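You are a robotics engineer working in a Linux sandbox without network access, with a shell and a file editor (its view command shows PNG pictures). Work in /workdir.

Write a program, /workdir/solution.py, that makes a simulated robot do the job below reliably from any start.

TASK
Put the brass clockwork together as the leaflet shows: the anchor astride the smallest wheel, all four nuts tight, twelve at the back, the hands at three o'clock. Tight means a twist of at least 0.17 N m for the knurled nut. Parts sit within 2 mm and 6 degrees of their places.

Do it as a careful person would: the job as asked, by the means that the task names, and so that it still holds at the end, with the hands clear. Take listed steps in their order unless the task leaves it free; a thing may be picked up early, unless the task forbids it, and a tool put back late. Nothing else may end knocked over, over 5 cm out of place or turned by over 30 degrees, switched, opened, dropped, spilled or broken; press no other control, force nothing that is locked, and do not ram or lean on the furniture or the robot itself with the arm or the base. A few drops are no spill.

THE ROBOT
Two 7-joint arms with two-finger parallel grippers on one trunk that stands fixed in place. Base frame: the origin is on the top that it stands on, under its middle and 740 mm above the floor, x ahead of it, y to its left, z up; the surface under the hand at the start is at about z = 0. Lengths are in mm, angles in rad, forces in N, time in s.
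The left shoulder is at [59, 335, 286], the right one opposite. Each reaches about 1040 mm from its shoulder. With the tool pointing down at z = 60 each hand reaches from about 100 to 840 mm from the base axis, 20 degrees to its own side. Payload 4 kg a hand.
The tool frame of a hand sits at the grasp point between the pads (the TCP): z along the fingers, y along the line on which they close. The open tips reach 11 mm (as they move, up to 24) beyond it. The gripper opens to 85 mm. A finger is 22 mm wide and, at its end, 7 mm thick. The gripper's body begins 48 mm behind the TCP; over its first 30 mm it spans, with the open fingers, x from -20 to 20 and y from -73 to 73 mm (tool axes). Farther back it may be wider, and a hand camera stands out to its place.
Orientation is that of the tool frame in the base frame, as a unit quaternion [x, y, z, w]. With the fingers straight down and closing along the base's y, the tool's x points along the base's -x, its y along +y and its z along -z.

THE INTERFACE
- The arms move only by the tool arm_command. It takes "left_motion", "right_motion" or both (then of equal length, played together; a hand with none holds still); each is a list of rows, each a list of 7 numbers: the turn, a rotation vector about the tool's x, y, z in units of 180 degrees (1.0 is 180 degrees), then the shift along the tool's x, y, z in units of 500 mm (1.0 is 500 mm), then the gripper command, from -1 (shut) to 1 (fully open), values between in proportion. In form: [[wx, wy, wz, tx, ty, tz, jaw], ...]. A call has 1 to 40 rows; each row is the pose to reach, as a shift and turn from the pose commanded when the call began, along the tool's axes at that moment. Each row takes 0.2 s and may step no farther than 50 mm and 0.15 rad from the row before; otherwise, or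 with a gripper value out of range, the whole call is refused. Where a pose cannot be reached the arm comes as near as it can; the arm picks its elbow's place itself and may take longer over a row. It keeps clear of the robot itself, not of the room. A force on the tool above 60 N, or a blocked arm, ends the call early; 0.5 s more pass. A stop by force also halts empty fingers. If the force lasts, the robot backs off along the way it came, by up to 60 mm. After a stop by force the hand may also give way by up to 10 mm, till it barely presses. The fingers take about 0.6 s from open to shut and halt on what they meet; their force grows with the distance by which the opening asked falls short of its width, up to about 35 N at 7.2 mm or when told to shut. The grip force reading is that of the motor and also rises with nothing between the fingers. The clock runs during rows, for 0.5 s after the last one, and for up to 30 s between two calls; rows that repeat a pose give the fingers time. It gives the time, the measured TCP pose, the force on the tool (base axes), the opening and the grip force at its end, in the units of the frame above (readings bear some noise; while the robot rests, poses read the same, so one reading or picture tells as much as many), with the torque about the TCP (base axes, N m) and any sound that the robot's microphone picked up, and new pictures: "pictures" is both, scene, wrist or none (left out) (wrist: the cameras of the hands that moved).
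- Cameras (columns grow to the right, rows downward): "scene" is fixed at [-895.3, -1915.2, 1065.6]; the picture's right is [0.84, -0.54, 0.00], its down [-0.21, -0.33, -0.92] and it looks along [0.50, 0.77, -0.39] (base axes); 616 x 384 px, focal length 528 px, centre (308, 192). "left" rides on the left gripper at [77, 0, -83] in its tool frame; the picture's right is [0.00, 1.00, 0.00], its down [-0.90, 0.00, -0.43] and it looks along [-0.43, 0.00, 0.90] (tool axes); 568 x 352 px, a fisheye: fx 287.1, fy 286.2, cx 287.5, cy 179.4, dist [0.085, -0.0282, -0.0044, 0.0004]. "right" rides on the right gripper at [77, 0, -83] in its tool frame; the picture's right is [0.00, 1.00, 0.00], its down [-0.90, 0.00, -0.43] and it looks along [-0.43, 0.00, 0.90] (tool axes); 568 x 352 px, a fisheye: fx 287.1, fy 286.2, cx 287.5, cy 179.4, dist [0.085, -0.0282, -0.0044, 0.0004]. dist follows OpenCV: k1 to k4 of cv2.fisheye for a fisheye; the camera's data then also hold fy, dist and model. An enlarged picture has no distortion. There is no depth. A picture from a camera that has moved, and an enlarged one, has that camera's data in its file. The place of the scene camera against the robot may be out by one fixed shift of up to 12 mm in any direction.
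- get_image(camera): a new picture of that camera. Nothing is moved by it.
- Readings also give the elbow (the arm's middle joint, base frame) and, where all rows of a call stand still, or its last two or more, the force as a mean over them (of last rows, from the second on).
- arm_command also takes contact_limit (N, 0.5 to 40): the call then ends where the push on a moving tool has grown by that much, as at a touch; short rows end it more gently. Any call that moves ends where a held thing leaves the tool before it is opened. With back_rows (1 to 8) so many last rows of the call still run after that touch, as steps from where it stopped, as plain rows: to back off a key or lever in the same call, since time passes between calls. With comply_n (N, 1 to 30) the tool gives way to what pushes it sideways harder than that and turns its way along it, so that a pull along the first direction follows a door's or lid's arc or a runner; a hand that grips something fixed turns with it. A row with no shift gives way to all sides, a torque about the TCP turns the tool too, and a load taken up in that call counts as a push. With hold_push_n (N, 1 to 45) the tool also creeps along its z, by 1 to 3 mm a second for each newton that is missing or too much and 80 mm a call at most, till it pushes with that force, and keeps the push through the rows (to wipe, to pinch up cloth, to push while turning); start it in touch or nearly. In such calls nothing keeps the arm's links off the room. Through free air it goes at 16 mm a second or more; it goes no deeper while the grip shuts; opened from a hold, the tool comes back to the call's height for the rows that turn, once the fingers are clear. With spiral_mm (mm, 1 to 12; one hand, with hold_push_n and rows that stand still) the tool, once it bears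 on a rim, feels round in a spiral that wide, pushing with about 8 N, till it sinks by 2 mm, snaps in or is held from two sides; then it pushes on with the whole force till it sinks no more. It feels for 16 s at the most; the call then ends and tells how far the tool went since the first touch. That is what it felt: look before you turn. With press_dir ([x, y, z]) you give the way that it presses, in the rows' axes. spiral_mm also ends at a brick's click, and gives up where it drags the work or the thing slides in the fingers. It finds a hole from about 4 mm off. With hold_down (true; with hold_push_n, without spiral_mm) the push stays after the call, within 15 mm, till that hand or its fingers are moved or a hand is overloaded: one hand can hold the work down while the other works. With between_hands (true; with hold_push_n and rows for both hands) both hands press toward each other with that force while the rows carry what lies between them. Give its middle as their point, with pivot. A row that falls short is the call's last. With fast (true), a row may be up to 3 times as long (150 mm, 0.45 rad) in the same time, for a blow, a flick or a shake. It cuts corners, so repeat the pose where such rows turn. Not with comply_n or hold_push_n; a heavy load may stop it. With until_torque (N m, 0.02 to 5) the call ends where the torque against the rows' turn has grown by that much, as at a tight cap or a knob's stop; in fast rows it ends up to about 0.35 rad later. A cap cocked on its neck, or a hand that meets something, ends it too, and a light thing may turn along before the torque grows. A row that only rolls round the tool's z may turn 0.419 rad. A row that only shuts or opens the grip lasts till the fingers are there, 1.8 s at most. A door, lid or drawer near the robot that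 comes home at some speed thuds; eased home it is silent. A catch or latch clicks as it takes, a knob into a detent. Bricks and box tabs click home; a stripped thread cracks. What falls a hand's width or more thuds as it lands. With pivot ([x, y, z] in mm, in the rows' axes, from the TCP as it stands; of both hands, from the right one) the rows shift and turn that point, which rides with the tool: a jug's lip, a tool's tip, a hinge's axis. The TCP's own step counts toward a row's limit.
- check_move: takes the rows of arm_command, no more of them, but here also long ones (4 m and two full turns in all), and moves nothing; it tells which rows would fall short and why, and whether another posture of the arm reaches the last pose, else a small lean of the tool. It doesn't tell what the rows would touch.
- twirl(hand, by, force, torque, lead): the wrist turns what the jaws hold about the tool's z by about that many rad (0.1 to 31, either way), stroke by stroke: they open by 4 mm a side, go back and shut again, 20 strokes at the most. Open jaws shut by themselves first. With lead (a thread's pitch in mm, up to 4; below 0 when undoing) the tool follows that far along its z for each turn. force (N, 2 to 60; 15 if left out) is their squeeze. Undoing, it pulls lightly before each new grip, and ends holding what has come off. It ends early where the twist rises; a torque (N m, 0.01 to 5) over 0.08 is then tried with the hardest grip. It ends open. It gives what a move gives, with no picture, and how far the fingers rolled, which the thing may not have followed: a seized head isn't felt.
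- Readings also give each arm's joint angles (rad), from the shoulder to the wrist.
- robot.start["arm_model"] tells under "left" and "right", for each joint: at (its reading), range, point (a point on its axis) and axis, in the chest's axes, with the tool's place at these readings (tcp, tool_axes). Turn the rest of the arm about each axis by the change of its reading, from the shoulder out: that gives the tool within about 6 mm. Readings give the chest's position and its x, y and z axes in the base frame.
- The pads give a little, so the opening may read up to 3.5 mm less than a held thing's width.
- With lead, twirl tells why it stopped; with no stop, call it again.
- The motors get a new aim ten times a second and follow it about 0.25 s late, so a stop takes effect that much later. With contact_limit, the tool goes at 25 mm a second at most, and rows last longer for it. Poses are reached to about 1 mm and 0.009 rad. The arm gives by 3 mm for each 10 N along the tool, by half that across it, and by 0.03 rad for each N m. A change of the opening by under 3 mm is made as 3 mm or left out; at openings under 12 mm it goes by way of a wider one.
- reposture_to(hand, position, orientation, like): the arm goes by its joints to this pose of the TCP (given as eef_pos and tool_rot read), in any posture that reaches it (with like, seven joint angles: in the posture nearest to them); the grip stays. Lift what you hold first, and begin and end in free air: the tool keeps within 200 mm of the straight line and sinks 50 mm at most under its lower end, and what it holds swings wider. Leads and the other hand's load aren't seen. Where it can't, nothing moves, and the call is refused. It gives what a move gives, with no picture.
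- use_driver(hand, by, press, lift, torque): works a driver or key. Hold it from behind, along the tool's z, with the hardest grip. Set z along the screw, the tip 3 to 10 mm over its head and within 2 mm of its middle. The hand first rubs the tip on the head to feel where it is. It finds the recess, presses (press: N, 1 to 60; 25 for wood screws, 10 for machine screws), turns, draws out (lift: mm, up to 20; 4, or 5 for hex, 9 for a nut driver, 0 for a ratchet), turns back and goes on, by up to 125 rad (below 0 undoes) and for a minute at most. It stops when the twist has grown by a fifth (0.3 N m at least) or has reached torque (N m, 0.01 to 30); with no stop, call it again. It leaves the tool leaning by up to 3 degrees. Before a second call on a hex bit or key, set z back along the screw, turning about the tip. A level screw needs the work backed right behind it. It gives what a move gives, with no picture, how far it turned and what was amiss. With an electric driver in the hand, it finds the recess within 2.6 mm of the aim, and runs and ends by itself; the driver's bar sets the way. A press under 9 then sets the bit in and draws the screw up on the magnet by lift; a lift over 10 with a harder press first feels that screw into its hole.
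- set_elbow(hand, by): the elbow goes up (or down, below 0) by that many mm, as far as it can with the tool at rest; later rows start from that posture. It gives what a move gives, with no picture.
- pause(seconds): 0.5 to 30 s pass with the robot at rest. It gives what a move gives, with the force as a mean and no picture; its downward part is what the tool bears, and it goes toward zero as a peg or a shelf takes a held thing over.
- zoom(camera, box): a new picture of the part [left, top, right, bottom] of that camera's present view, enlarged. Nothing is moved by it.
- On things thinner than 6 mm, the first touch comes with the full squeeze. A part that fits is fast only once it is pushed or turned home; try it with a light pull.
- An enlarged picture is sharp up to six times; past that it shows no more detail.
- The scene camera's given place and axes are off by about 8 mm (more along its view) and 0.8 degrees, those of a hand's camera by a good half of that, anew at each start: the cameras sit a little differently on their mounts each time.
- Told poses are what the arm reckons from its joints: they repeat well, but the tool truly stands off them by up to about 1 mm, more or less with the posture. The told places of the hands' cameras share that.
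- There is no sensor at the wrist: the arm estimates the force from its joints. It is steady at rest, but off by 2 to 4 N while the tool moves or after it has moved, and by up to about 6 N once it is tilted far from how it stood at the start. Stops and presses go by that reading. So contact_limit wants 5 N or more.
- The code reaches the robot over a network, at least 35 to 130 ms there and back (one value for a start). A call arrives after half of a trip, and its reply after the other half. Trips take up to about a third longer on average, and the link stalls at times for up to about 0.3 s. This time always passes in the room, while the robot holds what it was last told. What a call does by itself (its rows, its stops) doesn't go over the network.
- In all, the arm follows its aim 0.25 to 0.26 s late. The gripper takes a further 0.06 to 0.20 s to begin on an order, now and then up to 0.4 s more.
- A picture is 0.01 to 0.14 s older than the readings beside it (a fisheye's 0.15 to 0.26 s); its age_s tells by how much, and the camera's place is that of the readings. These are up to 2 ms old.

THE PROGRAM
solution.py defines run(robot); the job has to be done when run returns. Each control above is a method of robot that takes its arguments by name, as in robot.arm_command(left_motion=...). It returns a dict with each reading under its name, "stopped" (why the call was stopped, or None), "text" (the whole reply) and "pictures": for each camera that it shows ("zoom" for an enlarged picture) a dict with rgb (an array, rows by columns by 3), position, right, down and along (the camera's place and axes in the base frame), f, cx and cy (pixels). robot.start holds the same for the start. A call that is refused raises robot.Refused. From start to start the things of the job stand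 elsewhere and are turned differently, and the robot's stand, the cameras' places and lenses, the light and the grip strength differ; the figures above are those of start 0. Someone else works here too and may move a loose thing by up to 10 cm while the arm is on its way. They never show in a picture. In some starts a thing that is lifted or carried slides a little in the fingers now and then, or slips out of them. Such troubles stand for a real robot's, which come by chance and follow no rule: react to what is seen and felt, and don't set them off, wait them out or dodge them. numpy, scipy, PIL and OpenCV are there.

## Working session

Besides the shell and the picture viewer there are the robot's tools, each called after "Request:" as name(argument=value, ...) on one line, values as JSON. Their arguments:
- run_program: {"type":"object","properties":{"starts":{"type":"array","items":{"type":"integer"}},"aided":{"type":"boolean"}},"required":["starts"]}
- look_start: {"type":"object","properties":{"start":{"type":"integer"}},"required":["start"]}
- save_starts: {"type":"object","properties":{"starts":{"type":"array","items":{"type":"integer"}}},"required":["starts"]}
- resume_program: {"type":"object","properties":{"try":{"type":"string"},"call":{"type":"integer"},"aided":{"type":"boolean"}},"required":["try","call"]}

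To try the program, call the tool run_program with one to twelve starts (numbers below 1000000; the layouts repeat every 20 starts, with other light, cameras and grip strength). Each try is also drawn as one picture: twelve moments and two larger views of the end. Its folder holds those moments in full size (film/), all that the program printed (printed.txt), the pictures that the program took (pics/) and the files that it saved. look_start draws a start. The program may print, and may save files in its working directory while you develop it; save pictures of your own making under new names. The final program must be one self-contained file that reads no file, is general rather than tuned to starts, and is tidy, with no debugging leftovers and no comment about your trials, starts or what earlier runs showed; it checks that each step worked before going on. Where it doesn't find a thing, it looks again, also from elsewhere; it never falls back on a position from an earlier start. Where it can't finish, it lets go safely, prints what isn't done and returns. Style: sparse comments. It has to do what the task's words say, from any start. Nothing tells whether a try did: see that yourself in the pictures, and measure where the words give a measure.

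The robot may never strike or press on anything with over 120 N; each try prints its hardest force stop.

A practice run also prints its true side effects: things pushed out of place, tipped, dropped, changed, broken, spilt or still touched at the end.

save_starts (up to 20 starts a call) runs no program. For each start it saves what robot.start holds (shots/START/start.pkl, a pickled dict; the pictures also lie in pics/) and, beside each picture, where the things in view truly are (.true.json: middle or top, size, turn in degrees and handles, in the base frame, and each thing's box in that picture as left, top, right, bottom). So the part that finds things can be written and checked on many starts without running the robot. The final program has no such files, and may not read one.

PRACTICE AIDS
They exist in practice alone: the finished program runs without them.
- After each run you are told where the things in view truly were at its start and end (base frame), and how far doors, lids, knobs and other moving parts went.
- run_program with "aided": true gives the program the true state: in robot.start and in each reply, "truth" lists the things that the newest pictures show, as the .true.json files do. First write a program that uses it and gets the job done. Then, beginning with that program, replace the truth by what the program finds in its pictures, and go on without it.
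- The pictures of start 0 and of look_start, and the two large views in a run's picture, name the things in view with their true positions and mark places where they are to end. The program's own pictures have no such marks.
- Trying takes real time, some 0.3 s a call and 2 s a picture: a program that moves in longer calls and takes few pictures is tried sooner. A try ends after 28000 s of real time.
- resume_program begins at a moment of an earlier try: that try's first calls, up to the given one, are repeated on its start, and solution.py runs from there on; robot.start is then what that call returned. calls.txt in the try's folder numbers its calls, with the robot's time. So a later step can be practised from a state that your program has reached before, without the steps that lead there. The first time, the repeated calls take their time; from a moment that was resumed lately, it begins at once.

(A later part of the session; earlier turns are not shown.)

```bash
cd /workdir && cat src/i_job.py
```

```text
# ---------------------------------------------------------------- the job

THREAD, PITCH, TIGHT = 6.4, 1.0, 0.3
TIME_LIMIT = 7000
AIM_ERROR, NO_TWIRL = np.zeros(3), False  # dev


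class Job(Planner):
    def __init__(self, robot):
        super().__init__(robot)
        self.steps = leaflet_steps()

    # Looking at parts

    def look_at(self, arm, thing):
        return arm.look(thing.middle, 1.15 * thing.kind.shape.radius + 8)

    def refine(self, arm, thing, views, T, spread, reach):
        """A fit of the part from the pose T, searching its edges within reach mm."""
        pixels = reach * views[-1].f / norm(views[-1].eye - thing.middle)
        found = fit(views, thing.kind.shape, T, spread, self.backdrop(arm, thing),
                    np.r_[np.geomspace(max(3, pixels), 2.5, 5 if pixels > 6 else 3), 2.5])
        if not thing.kind.period:
            found.T = nudged(T, np.r_[gap(T, found.T)[:3], swing(T[:3, 2], found.T[:3, 2])])
        return found

    def fit_resting(self, arm, thing, views, T, reach):
        """Fits a part in the views, level if it may be, and then sideways in the last one alone."""
        found = self.refine(arm, thing, views, T, (4, 4, 4, 0.08, 0.08, 0.1), reach)
        if abs(found.T[2, 2]) > 0.988:
            level = self.refine(arm, thing, views, levelled(found.T), (4, 4, 2, 1e-4, 1e-4, 0.1), 1)
            found = level if level.share > found.share - 0.05 else found
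        return self.refine(arm, thing, views[-1:], found.T, (0.5, 0.5, 0.05, 1e-4, 1e-4, 0.005), 1) if views[1:] else found

    def examine(self, arm, thing, views, reach=3.0):
        """Refines the pose of a resting part; tells whether it is there."""
        kind = thing.kind
        found = self.fit_resting(arm, thing, views, thing.T, reach)
        if found.share < 0.7 and kind.under and not kind.reversible:
            T = flipped(kind, found.T, views[-1].eye, self.ground(thing.middle))
            over = self.fit_resting(arm, thing, views, T, reach)
            print(f'flip test {found.share:.2f} {over.share:.2f}')  # dev
            found = over if over.share > found.share + 0.1 else found
        presence = views[-1].presence(kind.shape, found.T, self.backdrop(arm, thing))
        print(f'{kind.name}: share {found.share:.2f} presence {presence or -1:.2f} tilt {tilt_of(found.T):.3f} moved', gap(thing.T, found.T) * (1, 1, 1, 1e3, 1e3, 1e3))  # dev
        if found.share < 0.45 or (presence is not None and presence < 0.25):
            return False
        thing.T, thing.score = found.T, max(thing.score, found.share + 0.1)
        if kind is DIAL:
            self.find_twelve(thing, views)
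        return True

    def find_twelve(self, dial, views):
        """Turns the dial's frame so that its y points to the red mark."""
        patch = np.dstack([*np.mgrid[-3:4, 49:58], np.full((7, 9), 3)]).reshape(-1, 3)
        red = np.zeros(4)
        for view, k in itertools.product(views, range(4)):
            uv = view.project(carry(dial.T @ yawed(SQUARE[k]), patch))
            red[k] += (view.sample(view.paints[..., RED], uv[None]) * view.shows(uv)).mean()
        if red.max() > max(0.12, 3 * np.sort(red)[2]):
            dial.T, dial.oriented = dial.T @ yawed(SQUARE[red.argmax()]), True

    def locate(self, kind):
        """A loose part of this kind, looked for until it is found."""
        for shift in (0, 140, -90, 70):
            loose = [thing for thing in self.all_of(kind) if not thing.seated]
            if any(thing.score >= SURE for thing in loose) or (loose and (shift or self.shake < 1.5)):
                return min(loose, key=lambda thing: norm(thing.middle - self.one(BLOCK).middle) + 1000 * (thing.score < SURE)
                           + 300 * self.shake * self.random.random())
            self.survey([kind], shift)
        raise Setback(f'the {kind.name} is nowhere in sight')

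    def lose(self, thing, why):
        if thing in self.things:
            self.things.remove(thing)
        self.search_near(thing.middle * (1, 1, 0), [thing.kind])
        raise Setback(f'the {thing.kind.name} {why}')

    def take_stock(self, arm, thing):
        """Looks at a part with all that lies round it, then at the part alone; gives that view."""
        self.discover(arm, arm.look(thing.middle, 130))
        if thing in self.things:
            view = self.look_at(arm, thing)
            if self.examine(arm, thing, [view], 5):
                return view
        self.lose(thing, 'is not where it was')

    def gauge(self, arm):
        """Measures how the part sits in the fingers, also after it has slid or swung there; tells whether it could."""
        thing = arm.load
        views = [self.look_at(arm, thing)]
        best = self.refine(arm, thing, views, thing.T, (1, 1, 0.3, 5e-4, 5e-4, 0.03), 1.5)
        plain, about = best.share, pose((0, 0, fingertip(arm.opening) - 6))
        for pitch, slide in itertools.product((0, 0.1, -0.1, 0.25, -0.25, 0.45, -0.45, 0.7, -0.7, 1, -1), (0, 3, 7)):
            T = arm.tool @ about @ pose((0, 0, slide), (0, pitch, 0)) @ inv(about) @ arm.load_in_tool
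            found = self.refine(arm, thing, views, T, (2, 2, 2, 0.05, 0.05, 0.05), 3)
            if found.share > max(best.share + 0.2 * abs(pitch), plain + 0.05):
                best = found
            if best.share > (0.62 if abs(pitch) < 0.3 else 0.5):
                break
        print(f'{thing.kind.name} in hand: share {plain:.2f} {best.share:.2f} moved', gap(arm.load_in_tool, inv(arm.tool) @ best.T) * (1, 1, 1, 1e3, 1e3, 1e3))  # dev
        if best.share > 0.35:
            thing.T, arm.load_in_tool = best.T, inv(arm.tool) @ best.T
        return best.share > 0.35

    def sight_seat(self, arm, step):
        """Measures the host and then the guide itself; gives the shift of the guide on the host."""
        host = self.one(step.host)
        top = carry(host.T, step.seat + step.clear * UP)
        view = arm.look(top, 150 if step.kind is PLATE else 60)
        found = fit_about(5, [view], *host.body, (3, 3, 0.5, 1e-4, 1e-4, 0.02), self.backdrop(arm, host), (14, 8, 5, 3, 2, 2))
        print(f'{host.kind.name}: share {found.share:.2f} moved', gap(host.T, found.T) * (1, 1, 1, 1e3, 1e3, 1e3))  # dev
        if found.share < 0.45:
            self.track_block()
            raise Setback('the block was not where it had been')
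        self.shift_work(found.T @ inv(host.T))
        if step.kind is PLATE:
            return np.eye(4)
        found = fit([arm.look(top - 10 * UP, 25)], step.guide, host.T, (0.4, 0.4, 0.2, 1e-4, 1e-4, 0.002),
                    self.backdrop(arm), (5, 3, 2))
        print(f'guide: share {found.share:.2f} moved', gap(host.T, found.T) * (1, 1, 1, 1e3, 1e3, 1e3))  # dev
        return found.T @ inv(host.T) if found.share > 0.5 else np.eye(4)

    # Taking and putting down

    def stand_off(self, arm, T, offsets):
        """Goes to the first free one of these offsets from T, given along the tool's axes."""
        for offset in offsets:
            P = T @ pose(offset)
            if arm.reaches(P) and self.room(arm, P) > 4 and lowest(arm.hand(P)) > 15:
                return self.travel(arm, P)
        raise Setback('there is no room to look')

    def approach(self, thing, step):
        """Brings a hand before a part, measuring it from two places; gives the plan that holds in the end."""
        far = [(x, y, -z) for z in (90, 140, 60) for x, y in ((-55, 35), (-55, -35), (0, 55), (0, -55), (40, 0), (0, 0))]
        near = [(0, 0, -z) for z in (32, 45, 60, 80)]
        plan, views = self.plan(thing, step), []
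        for _ in range(6):
            arm, grip, last = plan
            T = thing.T @ grip.at
            arm.set_fingers(grip.width + SLACK)
            self.stand_off(arm, T, near if views else far)
            if not views:
                views = [self.take_stock(arm, thing)]
            else:
                views = [views[0], self.look_at(arm, thing)]
                if not self.examine(arm, thing, views):
                    self.lose(thing, 'is not where it was')
            good = norm(gap(T, thing.T @ grip.at)[3:]) < 0.2 and np.isfinite(self.taking(arm, thing, grip))
            if good and last:
                good = thing.oriented and np.isfinite(self.best_goal(arm, thing, grip.held, grip.width, self.seats(step))[0])
            if good and views[1:]:
                return plan
            if not good:
                plan = self.plan(thing, step)
                views = views if plan[0] is arm else []
        raise Setback(f'the {thing.kind.name} gives no steady grip')

    def close_on(self, arm, thing, grip, back):
        """Comes from this far back along the fingers and shuts them; tells whether they hold the thing."""
        T = thing.T @ grip.at
        before = T @ pose((0, 0, -back))
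        arm.move(before)
        if not arm.send(straight(before, T, 4) + [T] * 2, contact_limit=8) or norm(gap(arm.tool, T)[:3]) < 2.5:
            arm.settle(T, 0.9)
            arm.set_fingers(0)
            print('gripped', arm.opening, arm.reading('finger_force'), arm.reading('wrist_force'), gap(arm.tool, T))  # dev
            if grip.width - 6 < arm.opening < grip.width + 2:
                miss = (gap(arm.tool, T)[:3] @ T[:3, :3]) * (1, 0, 1)
                arm.load, arm.load_in_tool, arm.load_width = thing, pose(miss) @ inv(grip.held), grip.width
                return True
            arm.set_fingers(grip.width + SLACK)
        print('missed', gap(arm.tool, T))  # dev
        arm.move(before)
        return False

    def fetch(self, step):
        """Ends with a part for this step held upright and gives the arm."""
        for _ in range(5):
            thing = self.locate(step.kind)
            if thing.score < SURE or self.shake > 0.5:
                self.take_stock(self.visit(thing.middle, 240), thing)
            arm, grip, last = self.approach(thing, step)
            print(f'grip: {arm.side} last {last} lean {tilt_of(grip.held @ pose(turn=FLIP)):.2f} tool {tilt_of(thing.T @ grip.at @ pose(turn=FLIP)):.2f}')  # dev
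            if not self.close_on(arm, thing, grip, max(20, thing.kind.hold[2] - thing.kind.hold[1] + 5)):
                self.withdraw(arm)
                self.lose(thing, 'is not where the fingers went')
            self.withdraw(arm, 30)
            if last:
                return arm
            self.set_aside(arm, step)
        raise Setback(f'the {step.kind.name} does not come to hand')

    def lower(self, arm, goal, marks, force=6):
        """Goes down onto a goal by the heights above it; gives the height at which it touched or ended."""
        stop = arm.send([shifted(goal, z * UP) for z in marks], contact_limit=force)
        print('lowered', bool(stop), gap(goal, arm.tool), arm.reading('wrist_force'))  # dev
        return arm.tool[2, 3] - goal[2, 3]

    def feel(self, arm, goal):
        """Feels round for the hole from where the part bears; gives the height that is left."""
        arm.send([arm.tool] * 3, hold_push_n=8, spiral_mm=3, press_dir=(-arm.tool[2, :3]).tolist())
        print('felt', gap(goal, arm.tool), arm.reading('wrist_force'), [l for l in arm.readings['text'].split('\n') if not l.startswith(('left', 'right', 'chest', 'time', 'head'))])  # dev
        return arm.tool[2, 3] - goal[2, 3]

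    def let_go(self, arm, thing):
        arm.load = None
        arm.set_fingers(arm.load_width + 9)
        back = arm.tool @ pose((0, 0, -15 if arm.tool[2, 2] < -0.9 else -35))
        arm.follow([arm.tool, back, shifted(back, (thing.kind.hold[2] - thing.kind.hold[1] + 7) * UP)])

    def set_aside(self, arm, step):
        """Puts the held part on a free spot, upright if the grip allows."""
        thing = arm.load
        for _ in range(3):
            held = inv(arm.load_in_tool)
            goal = self.best_rest(arm, thing, held, arm.load_width, *self.free_places(thing, step))[1]
            if goal is None:
                break
            self.travel(arm, shifted(goal @ held, 55 * UP))
            margin = 8 if self.gauge(arm) else 25
            if norm(gap(held, inv(arm.load_in_tool))[3:]) > 0.15:
                continue
            T = goal @ inv(arm.load_in_tool)
            T = shifted(T, max(0, 1 - lowest(arm.hand(T)[:1])) * UP)
            arm.move(shifted(T, margin * UP))
            self.lower(arm, T, np.r_[np.arange(margin - 1, 4, -2), np.arange(4, -4, -0.8)])
            self.let_go(arm, thing)
            if tilt_of(goal) > 0.1 or margin > 8:
                self.things.remove(thing)
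                self.search_near(thing.middle * (1, 1, 0), [thing.kind])
            return
        raise Setback(f'there is no spot for the {thing.kind.name}')

    # The steps

    def insert(self, arm, step):
        """Brings the held part down onto its seat, or a nut onto its thread."""
        thing, seats = arm.load, self.seats(step)
        back = 0 if thing.kind is PLATE else thing.kind.radius + 12
        rise = max(step.clear, STUD_TOP + 4 - seats[0, 2, 3]) + 10
        for _ in range(2):
            held = inv(arm.load_in_tool)
            turning = np.array([0.15 * norm(gap(arm.tool, seat @ held)[3:]) for seat in seats])
            seat = self.best_goal(arm, thing, held, arm.load_width, seats, turning)[1] if held[2, 2] < -0.9 else None
            if seat is None:
                break
            self.stand_off(arm, seat @ held, [(-back, 0, -rise), (0, back, -rise), (0, -back, -rise),
                                              (-back, 0, -rise - 20), (0, 0, -rise - 30)])
            if not self.gauge(arm):
                raise Setback(f'the {thing.kind.name} does not sit in the fingers as it should')
            if norm(gap(held, inv(arm.load_in_tool))[3:]) < 0.08:
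                on_host = inv(self.one(step.host).T) @ seat
                seat = self.sight_seat(arm, step) @ self.one(step.host).T @ on_host
                return self.slide_home(arm, step, seat, rise)
        self.set_aside(arm, step)
        raise Setback(f'the {thing.kind.name} needs another grip')

    def slide_home(self, arm, step, seat, rise):
        T = seat @ inv(arm.load_in_tool)
        T = shifted(T, AIM_ERROR)  # dev
        arm.follow([arm.tool, shifted(T, rise * UP), shifted(T, (step.clear + 3) * UP)])
        arm.settle(shifted(T, (step.clear + 3) * UP), 0.5)
        marks = np.r_[np.arange(step.clear + 2, step.entry + 2, -4), np.arange(step.entry + 2, step.entry - 4, -1),
                      np.arange(step.entry - 4, 3, -4), np.arange(3, -4, -0.8)]
        home = THREAD + 2 if step.kind is NUT else 3.5
        with contextlib.suppress(Slip):
            height = self.lower(arm, T, marks)
            if height > max(home, step.entry - 5):
                height = self.feel(arm, T)
            if home < height < step.entry - 3:
                T = pose(np.r_[arm.tool[:2, 3], T[2, 3]], T[:3, :3])
                height = self.lower(arm, T, marks[marks < height], 12)
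            if height > home + 0.7:
                raise Setback(f'the {step.kind.name} does not go home')

    def sits_right(self, arm, thing, step):
        """Looks at a part on its seat, from a second place if need be; tells whether it sits as it should."""
        seat = min(self.seats(step), key=lambda seat: norm(gap(seat, thing.T)[3:]))
        if step.kind is NUT:
            seat = shifted(seat, max(0, THREAD - step.screwed * PITCH / 2 / PI) * UP)
        expected = pose(seat[:3, 3], levelled(thing.T)[:3, :3])
        for again in (False, True):
            thing.T = expected
            arm = self.visit(thing.middle, 190) if again else arm
            there = self.examine(arm, thing, [self.look_at(arm, thing)])
            miss = gap(seat, thing.T)
            print('confirm', miss)  # dev
            if (there and norm(miss[:2]) < 3 and abs(miss[2]) < 4 and tilt_of(thing.T) < 0.1
                    and (len(step.turns) > 4 or abs(miss[5]) < 0.075)):
                thing.T = pose(np.r_[thing.T[:2, 3], seat[2, 3]], levelled(thing.T)[:3, :3])
                return True
        if not there:
            self.lose(thing, 'is not on its seat')
        return False

    def assemble(self, step):
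        arm = next((arm for arm in self.arms if arm.load), None) or self.fetch(step)
        thing = arm.load
        self.insert(arm, step)
        self.let_go(arm, thing)
        if not self.sits_right(arm, thing, step):
            raise Setback(f'the {thing.kind.name} sits amiss')
        if thing.kind is PLATE:
            thing.T = squared(thing.T, self.one(BLOCK).T)
        thing.seated, step.part = True, thing

    def review(self, step):
        """Makes sure that a part still sits right, and seats it anew if not."""
        if step.part:
            thing, arm = step.part, self.visit(step.part.middle, 190)
            thing.seated, step.part = False, None
            if self.sits_right(arm, thing, step):
                thing.seated, step.part = True, thing
                return
        self.assemble(step)

    def tighten(self, step):
        """Runs a nut that sits on its thread down and twists it tight."""
        nut, grip = step.part, grips(NUT, True)[0]
        seats = self.seats(step)
        offers = [(*self.best_goal(arm, nut, grip.held, grip.width, seats,
                                   np.array([norm(gap(arm.tool, seat @ grip.held) * GRAIN) / 600 for seat in seats])), arm)
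                  for arm in self.arms]
        _, seat, arm = min(offers, key=lambda offer: offer[0])
        if seat is None:
            raise Setback('the nut is out of reach')
        arm.set_fingers(grip.width + 9)
        self.stand_off(arm, seat @ grip.held, [(0, 0, -z) for z in (38, 50, 65)])
        self.make_way(arm, [seat @ yawed(turn) @ grip.held for turn in ROUND[::2]])
        if not self.examine(arm, nut, [self.look_at(arm, nut)]):
            self.track_block()
            raise Setback('the nut is not where it was')
        full = 2 * PI * THREAD / PITCH
        for _ in range(6):
            left = max(0, full - step.screwed)
            nut.T = pose(np.r_[nut.T[:2, 3], seat[2, 3] + left * PITCH / 2 / PI], seat[:3, :3])
            T = pose(carry(nut.T, grip.held[:3, 3]) + 2 * UP, pointing_down(heading(arm.tool[:3, 0])))
            arm.move(T)
            reply = arm.call('twirl', hand=arm.side, by=float(min(16, left + 6)), force=15, lead=PITCH,
                             torque=TIGHT if step.screwed < full + 6 else 0.75 * TIGHT)
            print('twirl', reply['fingers rolled'], reply['stopped'], gap(T, arm.tool), arm.reading('joint angles'), [l for l in arm.readings['text'].split('\n') if not l.startswith(('left', 'right', 'chest', 'time', 'head'))])  # dev
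            arm.width = arm.opening
            step.screwed += reply['fingers rolled']
            if 'torque asked for' in (reply['stopped'] or '') and step.screwed > 0.7 * full:
                nut.T = pose(np.r_[nut.T[:2, 3], seat[2, 3]], seat[:3, :3])
                return self.withdraw(arm, 30)
        raise Setback('the nut does not get tight')

    def sight_block(self, arm):
        block = self.one(BLOCK)
        found = self.fit_block(arm, arm.look(block.middle, 135))
        print(f'block: share {found.share:.2f} moved', gap(block.T, found.T) * (1, 1, 1, 1e3, 1e3, 1e3))  # dev
        if found.share < 0.55:
            self.track_block()
            raise Setback('the block was not where it had been')
        block.T = yawed(heading(found.T[:3, 0]), np.r_[found.T[:2, 3], np.clip(found.T[2, 3], -0.5, 1.5)])

    def face_leaflet(self):
        """Turns the bare block until its twelve o'clock side is at the back, where the leaflet stands."""
        block = self.one(BLOCK)
        for tries in range(4):
            turn = wrap(heading(self.wall[0][1][:3, 0]) - heading(block.T[:3, 1])) if self.wall else 0
            if abs(turn) < 0.25 and not (tries or self.shake):
                return
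            arm = self.visit(block.middle, 320)
            self.sight_block(arm)
            self.discover(arm, arm.look(block.middle, 230))
            turn = wrap(heading(self.wall[0][1][:3, 0]) - heading(block.T[:3, 1]))
            if abs(turn) < 0.25:
                return
            self.turn_block(block, *self.plan_turn(block, turn))
        raise Setback('the block does not come round')

    def turn_block(self, block, arm, grip, way, lift):
        print(f'turn: {arm.side} pins {grip.family} lift {lift}', gap(way[0], way[-1]))  # dev
        start = block.T
        arm.set_fingers(grip.width + SLACK)
        self.stand_off(arm, start @ grip.at, [(0, 0, -z) for z in (75, 95)])
        self.make_way(arm, list(way @ grip.at))
        self.sight_block(arm)
        if norm(gap(start, block.T) * GRAIN) > 12 or not self.close_on(arm, block, grip, 45):
            raise Setback('the block is not where it was')
        line = way @ grip.at + (block.T @ grip.at - start @ grip.at) * (0, 0, 0, 1)
        try:
            arm.move(line[0])
            arm.settle(line[0], 1.5)
            arm.follow([arm.tool, *line[1:]])
            self.lower(arm, shifted(line[-1], -lift * UP), np.r_[np.arange(lift - 1, 6, -3), np.arange(6, -8, -1)], 11)
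        finally:
            if not arm.empty and arm.tool[2, 3] > line[0, 2, 3] - lift + 3:
                self.lower(arm, shifted(arm.tool, -lift * UP), np.arange(lift - 1, -8, -1.5), 11)
            arm.load, block.T = None, yawed(heading(block.T[:3, 0]), np.r_[block.T[:2, 3], start[2, 3]])
            arm.set_fingers(grip.width + SLACK)
            self.withdraw(arm, 60)

    # Keeping on

    def prepare(self):
        if self.one(BLOCK):
            self.track_block()
        else:
            self.get_bearings()
        for arm in self.arms:
            self.calibrate(arm)
        self.survey(KINDS)

    def recover(self, step, attempt):
        """Gets back to a state from which the step can be begun again."""
        for arm in self.arms:
            thing = arm.load
            if thing and arm.empty:
                arm.load = None
                self.things.remove(thing)
                self.withdraw(arm)
                self.search_near(thing.middle * (1, 1, 0), [thing.kind])
            else:
                self.withdraw(arm)
                if thing and attempt % 3 == 0:
                    self.set_aside(arm, step)

    def persist(self, action, *step, attempts=15):
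        """Tries an action until it works, with more variety from try to try."""
        for attempt in range(attempts):
            if self.readings['time'] > TIME_LIMIT:
                raise Setback('time is up')
            self.shake = min(attempt, 5) / 2
            try:
                if attempt:
                    self.recover(next(iter(step), None), attempt)
                return action(*step)
            except (Setback, np.linalg.LinAlgError) as setback:
                print(f'Setback: {setback}')
        raise Setback('too many setbacks')

    def get_ready(self):
        self.persist(self.prepare, attempts=5)
        with contextlib.suppress(Setback):
            self.persist(self.face_leaflet, attempts=6)

    def do(self, step):
        if step.kind is PLATE:
            self.persist(self.review, next(earlier for earlier in self.steps if earlier.kind is ANCHOR))
        self.persist(self.assemble, step)
        if step.kind is NUT and not NO_TWIRL:
            self.persist(self.tighten, step, attempts=4)
        step.done = True

    def stand_down(self):
        """Puts down what is still held and takes both hands clear of the work."""
        step = next((step for step in self.steps if not step.done), None)
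        for arm in self.arms:
            with contextlib.suppress(Setback):
                self.withdraw(arm)
                if arm.load:
                    self.set_aside(arm, step)
            with contextlib.suppress(Setback):
                if arm.load and not arm.empty:
                    self.lower(arm, arm.tool, -np.arange(2, lowest(arm.hand()) + 4, 2))
                    self.let_go(arm, arm.load)
            arm.load = None
            with contextlib.suppress(Setback):
                self.withdraw(arm)
                self.travel(arm, arm.from_polar([0.5 * arm.sign, 330, 300, 0, 0, 0]))


def run(robot):
    job = Job(robot)
    try:
        job.get_ready()
        for step in job.steps:
            job.do(step)
    except Setback as setback:
        print(f'Giving up: {setback}')
    job.stand_down()
    undone = [step.kind.name for step in job.steps if not step.done]
    print('Not done: ' + ', '.join(undone) if undone else 'The clockwork is together.')
```

```bash
cd /workdir && cat src/b_shapes.py src/c_parts.py
```

```text
# ---------------------------------------------------------------- shapes

TABLE, BRASS, OAK, PINE, WHITE, DARK, BLUE, RED, SHINY = range(9)


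def disc(radius, z0, z1, paint, at=(0, 0), bore=0.0, trust=1.0, rim=None):
    """An upright cylinder; trust weighs its edges in a fit, rim its outer ones."""
    return [1, *at, 0, radius, radius, bore, z0, z1, paint, trust, trust if rim is None else rim]


def box(length, width, z0, z1, paint, at=(0, 0), turn=0.0, bore=0.0, trust=1.0):
    return [0, *at, turn, length / 2, width / 2, bore / 2, z0, z1, paint, trust, trust]


def span(lo, hi, origin, ray):
    ray = np.where(np.abs(ray) < 1e-9, 1e-9, ray)
    a, b = (lo - origin) / ray, (hi - origin) / ray
    return np.minimum(a, b), np.maximum(a, b)


class Shape:
    """A rigid thing made of upright prisms, for ray casting, edge fitting and clearances."""

    def __init__(self, prisms):
        self.prisms = np.array(prisms, float)
        (self.round, self.x, self.y, self.turn, self.a, self.b, self.bore,
         self.z0, self.z1, self.paint, self.trust, self.rim) = self.prisms.T
        self.round = self.round > 0
        self.paint = self.paint.astype(int)
        self.skin = self._skin()
        self.low, self.high = self.skin.min(0), self.skin.max(0)
        self.middle = (self.low + self.high) / 2
        self.radius = norm(self.skin - self.middle, axis=1).max()

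    def _outline(self, k, a, b, step):
        """Points and outward normals round a circle or rectangle about prism k."""
        if self.round[k]:
            angle = np.linspace(0, 2 * PI, max(10, int(2 * PI * a / step)), endpoint=False)
            out = np.c_[np.cos(angle), np.sin(angle)]
            xy = a * out
        else:
            xy, out = [], []
            for n, depth, half in (((1, 0), a, b), ((0, 1), b, a), ((-1, 0), a, b), ((0, -1), b, a)):
                count = max(2, int(2 * half / step))
                along = (np.arange(count) + 0.5) / count * 2 * half - half
                xy.append(depth * np.array(n) + np.outer(along, (-n[1], n[0])))
                out.append(np.tile(n, (count, 1)))
            xy, out = np.vstack(xy), np.vstack(out)
        R = yawed(self.turn[k])[:2, :2]
        return xy @ R.T + (self.x[k], self.y[k]), out @ R.T

    def _skin(self):
        points = []
        for k in range(len(self.prisms)):
            least, height = min(self.a[k], self.b[k]), self.z1[k] - self.z0[k]
            step = np.clip(max(least, self.a[k] / 4) / 3, 3.5, 60)
            inset = np.arange(0, least - self.bore[k], 1.5 * step)
            rings = [self._outline(k, self.a[k] - d, self.b[k] - d, 1.5 * step if d else step)[0] for d in inset]
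            if not self.round[k]:
                rings[0] = np.vstack([rings[0], self._corners(k, self.a[k], self.b[k])])
            for z in np.linspace(self.z0[k], self.z1[k], 2 + min(8, int(height / step / 2))):
                xy = np.vstack(rings) if z == self.z1[k] else rings[0]
                points.append(np.c_[xy, np.full(len(xy), z)])
        return np.vstack(points)

    def _corners(self, k, a, b):
        return np.array([[a, b], [a, -b], [-a, b], [-a, -b]]) @ yawed(self.turn[k])[:2, :2].T + (self.x[k], self.y[k])

    def _local(self, x, y):
        c, s = np.cos(self.turn), np.sin(self.turn)
        return c * x + s * y, c * y - s * x

    def distance(self, points):
        """Distance of each point from the shape, below zero inside; bores count as filled."""
        x, y = self._local(points[:, :1] - self.x, points[:, 1:2] - self.y)
        dx = np.where(self.round, np.hypot(x, y) - self.a, np.abs(x) - self.a)
        dy = np.where(self.round, -1e3, np.abs(y) - self.b)
        dz = np.maximum(self.z0 - points[:, 2:], points[:, 2:] - self.z1)
        outside = np.sqrt(np.maximum(dx, 0) ** 2 + np.maximum(dy, 0) ** 2 + np.maximum(dz, 0) ** 2)
        return (outside + np.minimum(np.maximum(np.maximum(dx, dy), dz), 0)).min(1)

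    def cast(self, eye, rays):
        """Range to the first prism along each unit ray, that prism, and whether a flat face is hit."""
        ox, oy = self._local(eye[0] - self.x, eye[1] - self.y)
        dx, dy = self._local(rays[:, :1], rays[:, 1:2])
        dd = np.maximum(dx * dx + dy * dy, 1e-12)
        mid = -(ox * dx + oy * dy) / dd
        miss = ox * ox + oy * oy - mid * mid * dd

        def through(a, b):
            half = np.sqrt(np.abs(a * a - miss) / dd) * np.sign(a * a - miss)
            (x0, x1), (y0, y1) = span(-a, a, ox, dx), span(-b, b, oy, dy)
            return (np.where(self.round, mid - half, np.maximum(x0, y0)),
                    np.where(self.round, mid + half, np.minimum(x1, y1)))

        lid, floor = span(self.z0, self.z1, eye[2], rays[:, 2:])
        enter, leave = through(self.a, self.b)
        enter, leave = np.maximum(enter, lid), np.minimum(leave, floor)
        near, far = through(self.bore, self.bore)
        hit = np.where((self.bore > 0) & (near < enter) & (enter < far), far, enter)
        hit = np.where((hit < leave) & (hit > 0), hit, np.inf)
        k = hit.argmin(1)
        rows = np.arange(len(rays))
        return hit[rows, k], k, hit[rows, k] == lid[rows, k]

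    def edges(self, eye, step):
        """Points on the edges and contours as seen from eye, their tangents and their weights."""
        rows = []
        for k in range(len(self.prisms)):
            z0, z1 = self.z0[k], self.z1[k]
            for a, b, trust in ((self.a[k], self.b[k], self.rim[k]), (self.bore[k], self.bore[k], self.trust[k])):
                if a <= 0 or trust <= 0:
                    continue
                xy, out = self._outline(k, a, b, step * (2.5 if max(a, b) > 45 else 1))
                one = np.ones((len(xy), 1))
                rows += [np.c_[xy, z * one, -out[:, 1], out[:, 0], 0 * one, trust * one] for z in (z0, z1)]
                if z1 - z0 < 2.5:
                    continue
                if self.round[k]:
                    to = eye[:2] - (self.x[k], self.y[k])
                    side = heading(to) + np.arccos(min(1, a / norm(to))) * np.array([1, -1])
                    posts = a * np.c_[np.cos(side), np.sin(side)] + (self.x[k], self.y[k])
                else:
                    posts = self._corners(k, a, b)
                count = max(1, int((z1 - z0) / step / 1.5))
                for (x, y), i in itertools.product(posts, range(count)):
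                    rows.append([[x, y, z0 + (i + 0.5) / count * (z1 - z0), 0, 0, 1, trust]])
        rows = np.vstack(rows)
        return rows[:, :3], rows[:, 3:6], rows[:, 6]


def clearance(bodies, scene, enough=30.0):
    """The least distance between two lists of (shape, pose), up to enough."""
    least = enough
    for (a, A), (b, B) in itertools.product(bodies, scene):
        if norm(carry(A, a.middle) - carry(B, b.middle)) > a.radius + b.radius + least:
            continue
        between = inv(B) @ A
        for points, shape in ((carry(between, a.skin), b), (carry(inv(between), b.skin), a)):
            points = points[((points > shape.low - least) & (points < shape.high + least)).all(1)]
            if len(points):
                least = min(least, shape.distance(points).min())
        if least < 0:
            break
    return least


def lowest(bodies):
    return min((shape.skin @ T[2, :3]).min() + T[2, 3] for shape, T in bodies)


# ---------------------------------------------------------------- the things of the job

class Kind:
    """A sort of thing.

    period: the least turn about its axis that leaves its looks the same (0: any).
    leans: the tilts at which it may rest besides upright.
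    hold: width, lowest and highest level of the piece that the fingers take; faces: how many ways they fit it.
    flip: the half turn after which it looks much the same; under: the hold in that turned frame.
    """

    def __init__(self, name, prisms, paint, period, leans=(), hold=None, faces=24, flip=None, under=None, count=1):
        self.name, self.shape, self.paint, self.period, self.count = name, Shape(prisms), paint, period, count
        self.leans, self.hold, self.faces, self.flip, self.under = leans, hold, faces, flip, under
        self.reversible = under == hold
        self.radius = norm(self.shape.skin[:, :2], axis=1).max()


def half_turn(level, axis=(1, 0, 0)):
    return pose(2 * level * UP, PI * np.array(axis))


def arbor():
    return [disc(6, 0, 49, SHINY, bore=3.03), disc(5, 49, 50, SHINY, bore=3.03)]


def wheel(name, radius, inner, level, leans, barrel=0):
    prisms = [*arbor(), disc(radius - 1.1, level, level + 3, BRASS, bore=inner, rim=0.02),
              disc(9, level - 0.5, level + 3, BRASS), disc(8, level + 3, level + 4, BRASS),
              *(box(2 * inner + 2, 3.9, level + 0.1, level + 2.4, BRASS, turn=k * PI / 3) for k in range(3))]
    if barrel:
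        prisms.append(disc(barrel / 2, 1, 10, BRASS))
    return Kind(name, prisms, BRASS, PI / 3, leans, (12, max(30, level + 6), 50), 6, half_turn(level + 1.5),
                (barrel or 12, level + 5.5, 2 * level + 2))


def hand(name, hub, hole, spade, length):
    prisms = [box(hub, hub, 0, 10.1, DARK, bore=hole),
              box(4, length - hub / 2 - 4, 0, 1.7, DARK, (0, (length + hub / 2 - 4) / 2)),
              box(7, 7, 0, 1.7, DARK, (0, spade), PI / 4, trust=0.1)]
    return Kind(name, prisms, DARK, 2 * PI, (), (hub, 2.8, 10.1), 4, half_turn(0.85, (0, 1, 0)), (hub, -6, 1.7))


DECK, TOP = 28.0, 81.5
PINS = [(-28.2, -34.85), (0.0, 0.0), (33.25, 19.95), (9.4, 43.85), (-26.4, 50.15)]
STUDS = [(66.5, 66.5), (-66.5, 66.5), (-66.5, -66.5), (66.5, -66.5)]
PEGS = [(-55.6, -64.8), (-51.6, 83.3), (44.3, 53.3), (40.4, -54.4), (-55.8, 12.4)]
PIN_TOP, STUD_TOP = 74.0, 91.3


def pin(at):
    return [disc(2.6, DECK, PIN_TOP - 1.9, SHINY, at), disc(1.3, PIN_TOP - 1.9, PIN_TOP, SHINY, at)]


def stud(at):
    return [disc(2.95, DECK, STUD_TOP - 1.3, SHINY, at), disc(2, STUD_TOP - 1.3, STUD_TOP, SHINY, at)]


BLOCK = Kind('block', [box(190, 190, 0, 24, OAK, trust=0.1), box(188, 188, 24, 25, OAK, trust=0),
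                       box(160, 160, 25, DECK, BRASS), *sum(map(pin, PINS), []), *sum(map(stud, STUDS), [])],
             OAK, PI / 2)
TRAY = Kind('tray', [box(179, 214, 0, 8, PINE)] + [disc(2, 8, 27.5, PINE, (k * x, k * y), trust=0)
                                                   for x, y in PEGS for k in (1, -1)], PINE, PI)
REST = Kind('rest', [box(12, 120, 0, 9, PINE)] + [box(140, 9, 0, 9, PINE, (0, y)) for y in (-63.5, 63.5)], PINE, PI)
LEAFLET = Shape([box(315, 450, -60, 3, SHINY, (150, 0))])
LEAFLET_LEAN = pose(turn=(0, -PI / 3, 0))
WALL = Shape([box(60, 2400, 0, 1200, SHINY, (240, 0))])

WHEELS = [wheel('great wheel', 37.5, 31.5, 14, (0.27, 0.6), barrel=44.6),
          wheel('centre wheel', 31.5, 25.7, 20, (0.3, 0.66)),
          wheel('third wheel', 26.5, 20.6, 26, (0.6, 0.92)),
          wheel('escape wheel', 22, 16, 32, (0.8, 1.1))]
ANCHOR = Kind('anchor', arbor() + [disc(9, 30.8, 35.8, BLUE)]
              + [box(28, 5, 32, 34.5, BLUE, (14 * np.cos(0.855), 14 * k * np.sin(0.855)), 0.855 * k) for k in (1, -1)]
              + [box(4.7, 2.9, 32, 34.5, BLUE, (20.1, 19.2 * k), -0.864 * k) for k in (1, -1)],
              BLUE, 2 * PI, (1.15, PI / 2), (12, 37.3, 50), 6, half_turn(33.3), (12, 42, 66))
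PILLAR = Kind('pillar', [disc(10, 0, 3.8, BRASS, bore=3.5), disc(8.5, 3.8, 47, BRASS, bore=3.5),
                         disc(10, 24, 27, BRASS, bore=3.5, trust=0.3), disc(10, 47, 51, BRASS, bore=3.5)],
              BRASS, 0, (PI / 2,), (20, 20, 51), 24, half_turn(25.5), (20, 20, 51), count=4)
PLATE = Kind('front plate', [box(157, 157, 0, 2.5, BRASS, bore=114.8), box(117, 18, 0, 2.5, BRASS),
                             box(18, 117, 0, 2.5, BRASS), box(17.8, 17.8, 2.5, 15.4, BRASS),
                             box(9.9, 9.9, 15.4, 26.3, SHINY), box(5.2, 5.2, 26.3, 36.7, SHINY)]
             + [disc(4, 0, 2.52, SHINY, at) for at in STUDS], BRASS, PI / 2, (), (17.8, 4.5, 15.4), faces=4)
NUT = Kind('nut', [disc(12.7, 0, 11.9, SHINY, bore=3.35, rim=0.5)],
           WHITE, 0, (PI / 2,), (25, 2.5, 11.9), 24, half_turn(5.95), (25, 2.5, 11.9), count=4)
DIAL = Kind('dial', [disc(60, 0, 3, WHITE, bore=9), box(27, 27, 0, 12.8, BRASS, bore=19.1)],
            WHITE, PI / 2, (), (27, 4.8, 12.8), faces=4)
HOUR = hand('hour hand', 18, 11.1, 26.7, 38)
MINUTE = hand('minute hand', 14, 6.5, 44.2, 54)
PARTS = [*WHEELS, ANCHOR, PILLAR, PLATE, NUT, DIAL, HOUR, MINUTE]
KINDS = [BLOCK, TRAY, REST, *PARTS]
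SURE = 0.68


class Thing:
    """A thing at a pose; the score tells how well the pictures bear that out."""

    def __init__(self, kind, T, score=1.0):
        self.kind, self.T, self.score = kind, T, score
        self.seated, self.oriented = False, kind is not DIAL

    @property
    def body(self):
        return self.kind.shape, self.T

    @property
    def middle(self):
        return carry(self.T, self.kind.shape.middle)


# ---------------------------------------------------------------- the robot's shape

SHOULDER_HEIGHT, UPPER_ARM, FOREARM, HAND = 286.0, 421.0, 314.0, 309.5
CAMERA_AT = np.array([77.0, 0.0, -83.0])
POLE = Shape([disc(52, 0, 110, SHINY), disc(25, 110, 900, SHINY)])


def fingertip(width):
    """How far the tips reach beyond the TCP at this opening."""
    return np.sqrt(57 ** 2 - (width / 2 - 6.2) ** 2) - 33


@functools.lru_cache(None)
def gripper_at(width):
    tip, half = fingertip(width), width / 2
    prisms = [box(40, 84, -103, -48, SHINY), disc(38, -142, -103, SHINY), disc(47, -330, -142, SHINY),
              box(36, 42, -116, -83, SHINY, (78, 0)), box(76, 100, -166, -138, SHINY, (38, 0))]
    for k in (1, -1):
        prisms += [box(22, 8, tip - 37.5, tip, SHINY, (0, k * (half + 4))),
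                   box(22, 6, tip - 37.5, tip - 7, SHINY, (0, k * (half + 10.5))),
                   box(29, 31, -60, tip - 37.5, SHINY, (0, k * (half + 15.5))),
                   box(38, 40, -97, -55, SHINY, (0, k * (45 + width / 8)))]
    return Shape(prisms)


def gripper(width):
    return gripper_at(round(width))


@functools.lru_cache(None)
def limb(length):
    return Shape([disc(50, -45, length + 45, SHINY)])


def link(a, b):
    return limb(round(norm(b - a) / 10) * 10), pose(a, swing(UP, unit(b - a)))
```

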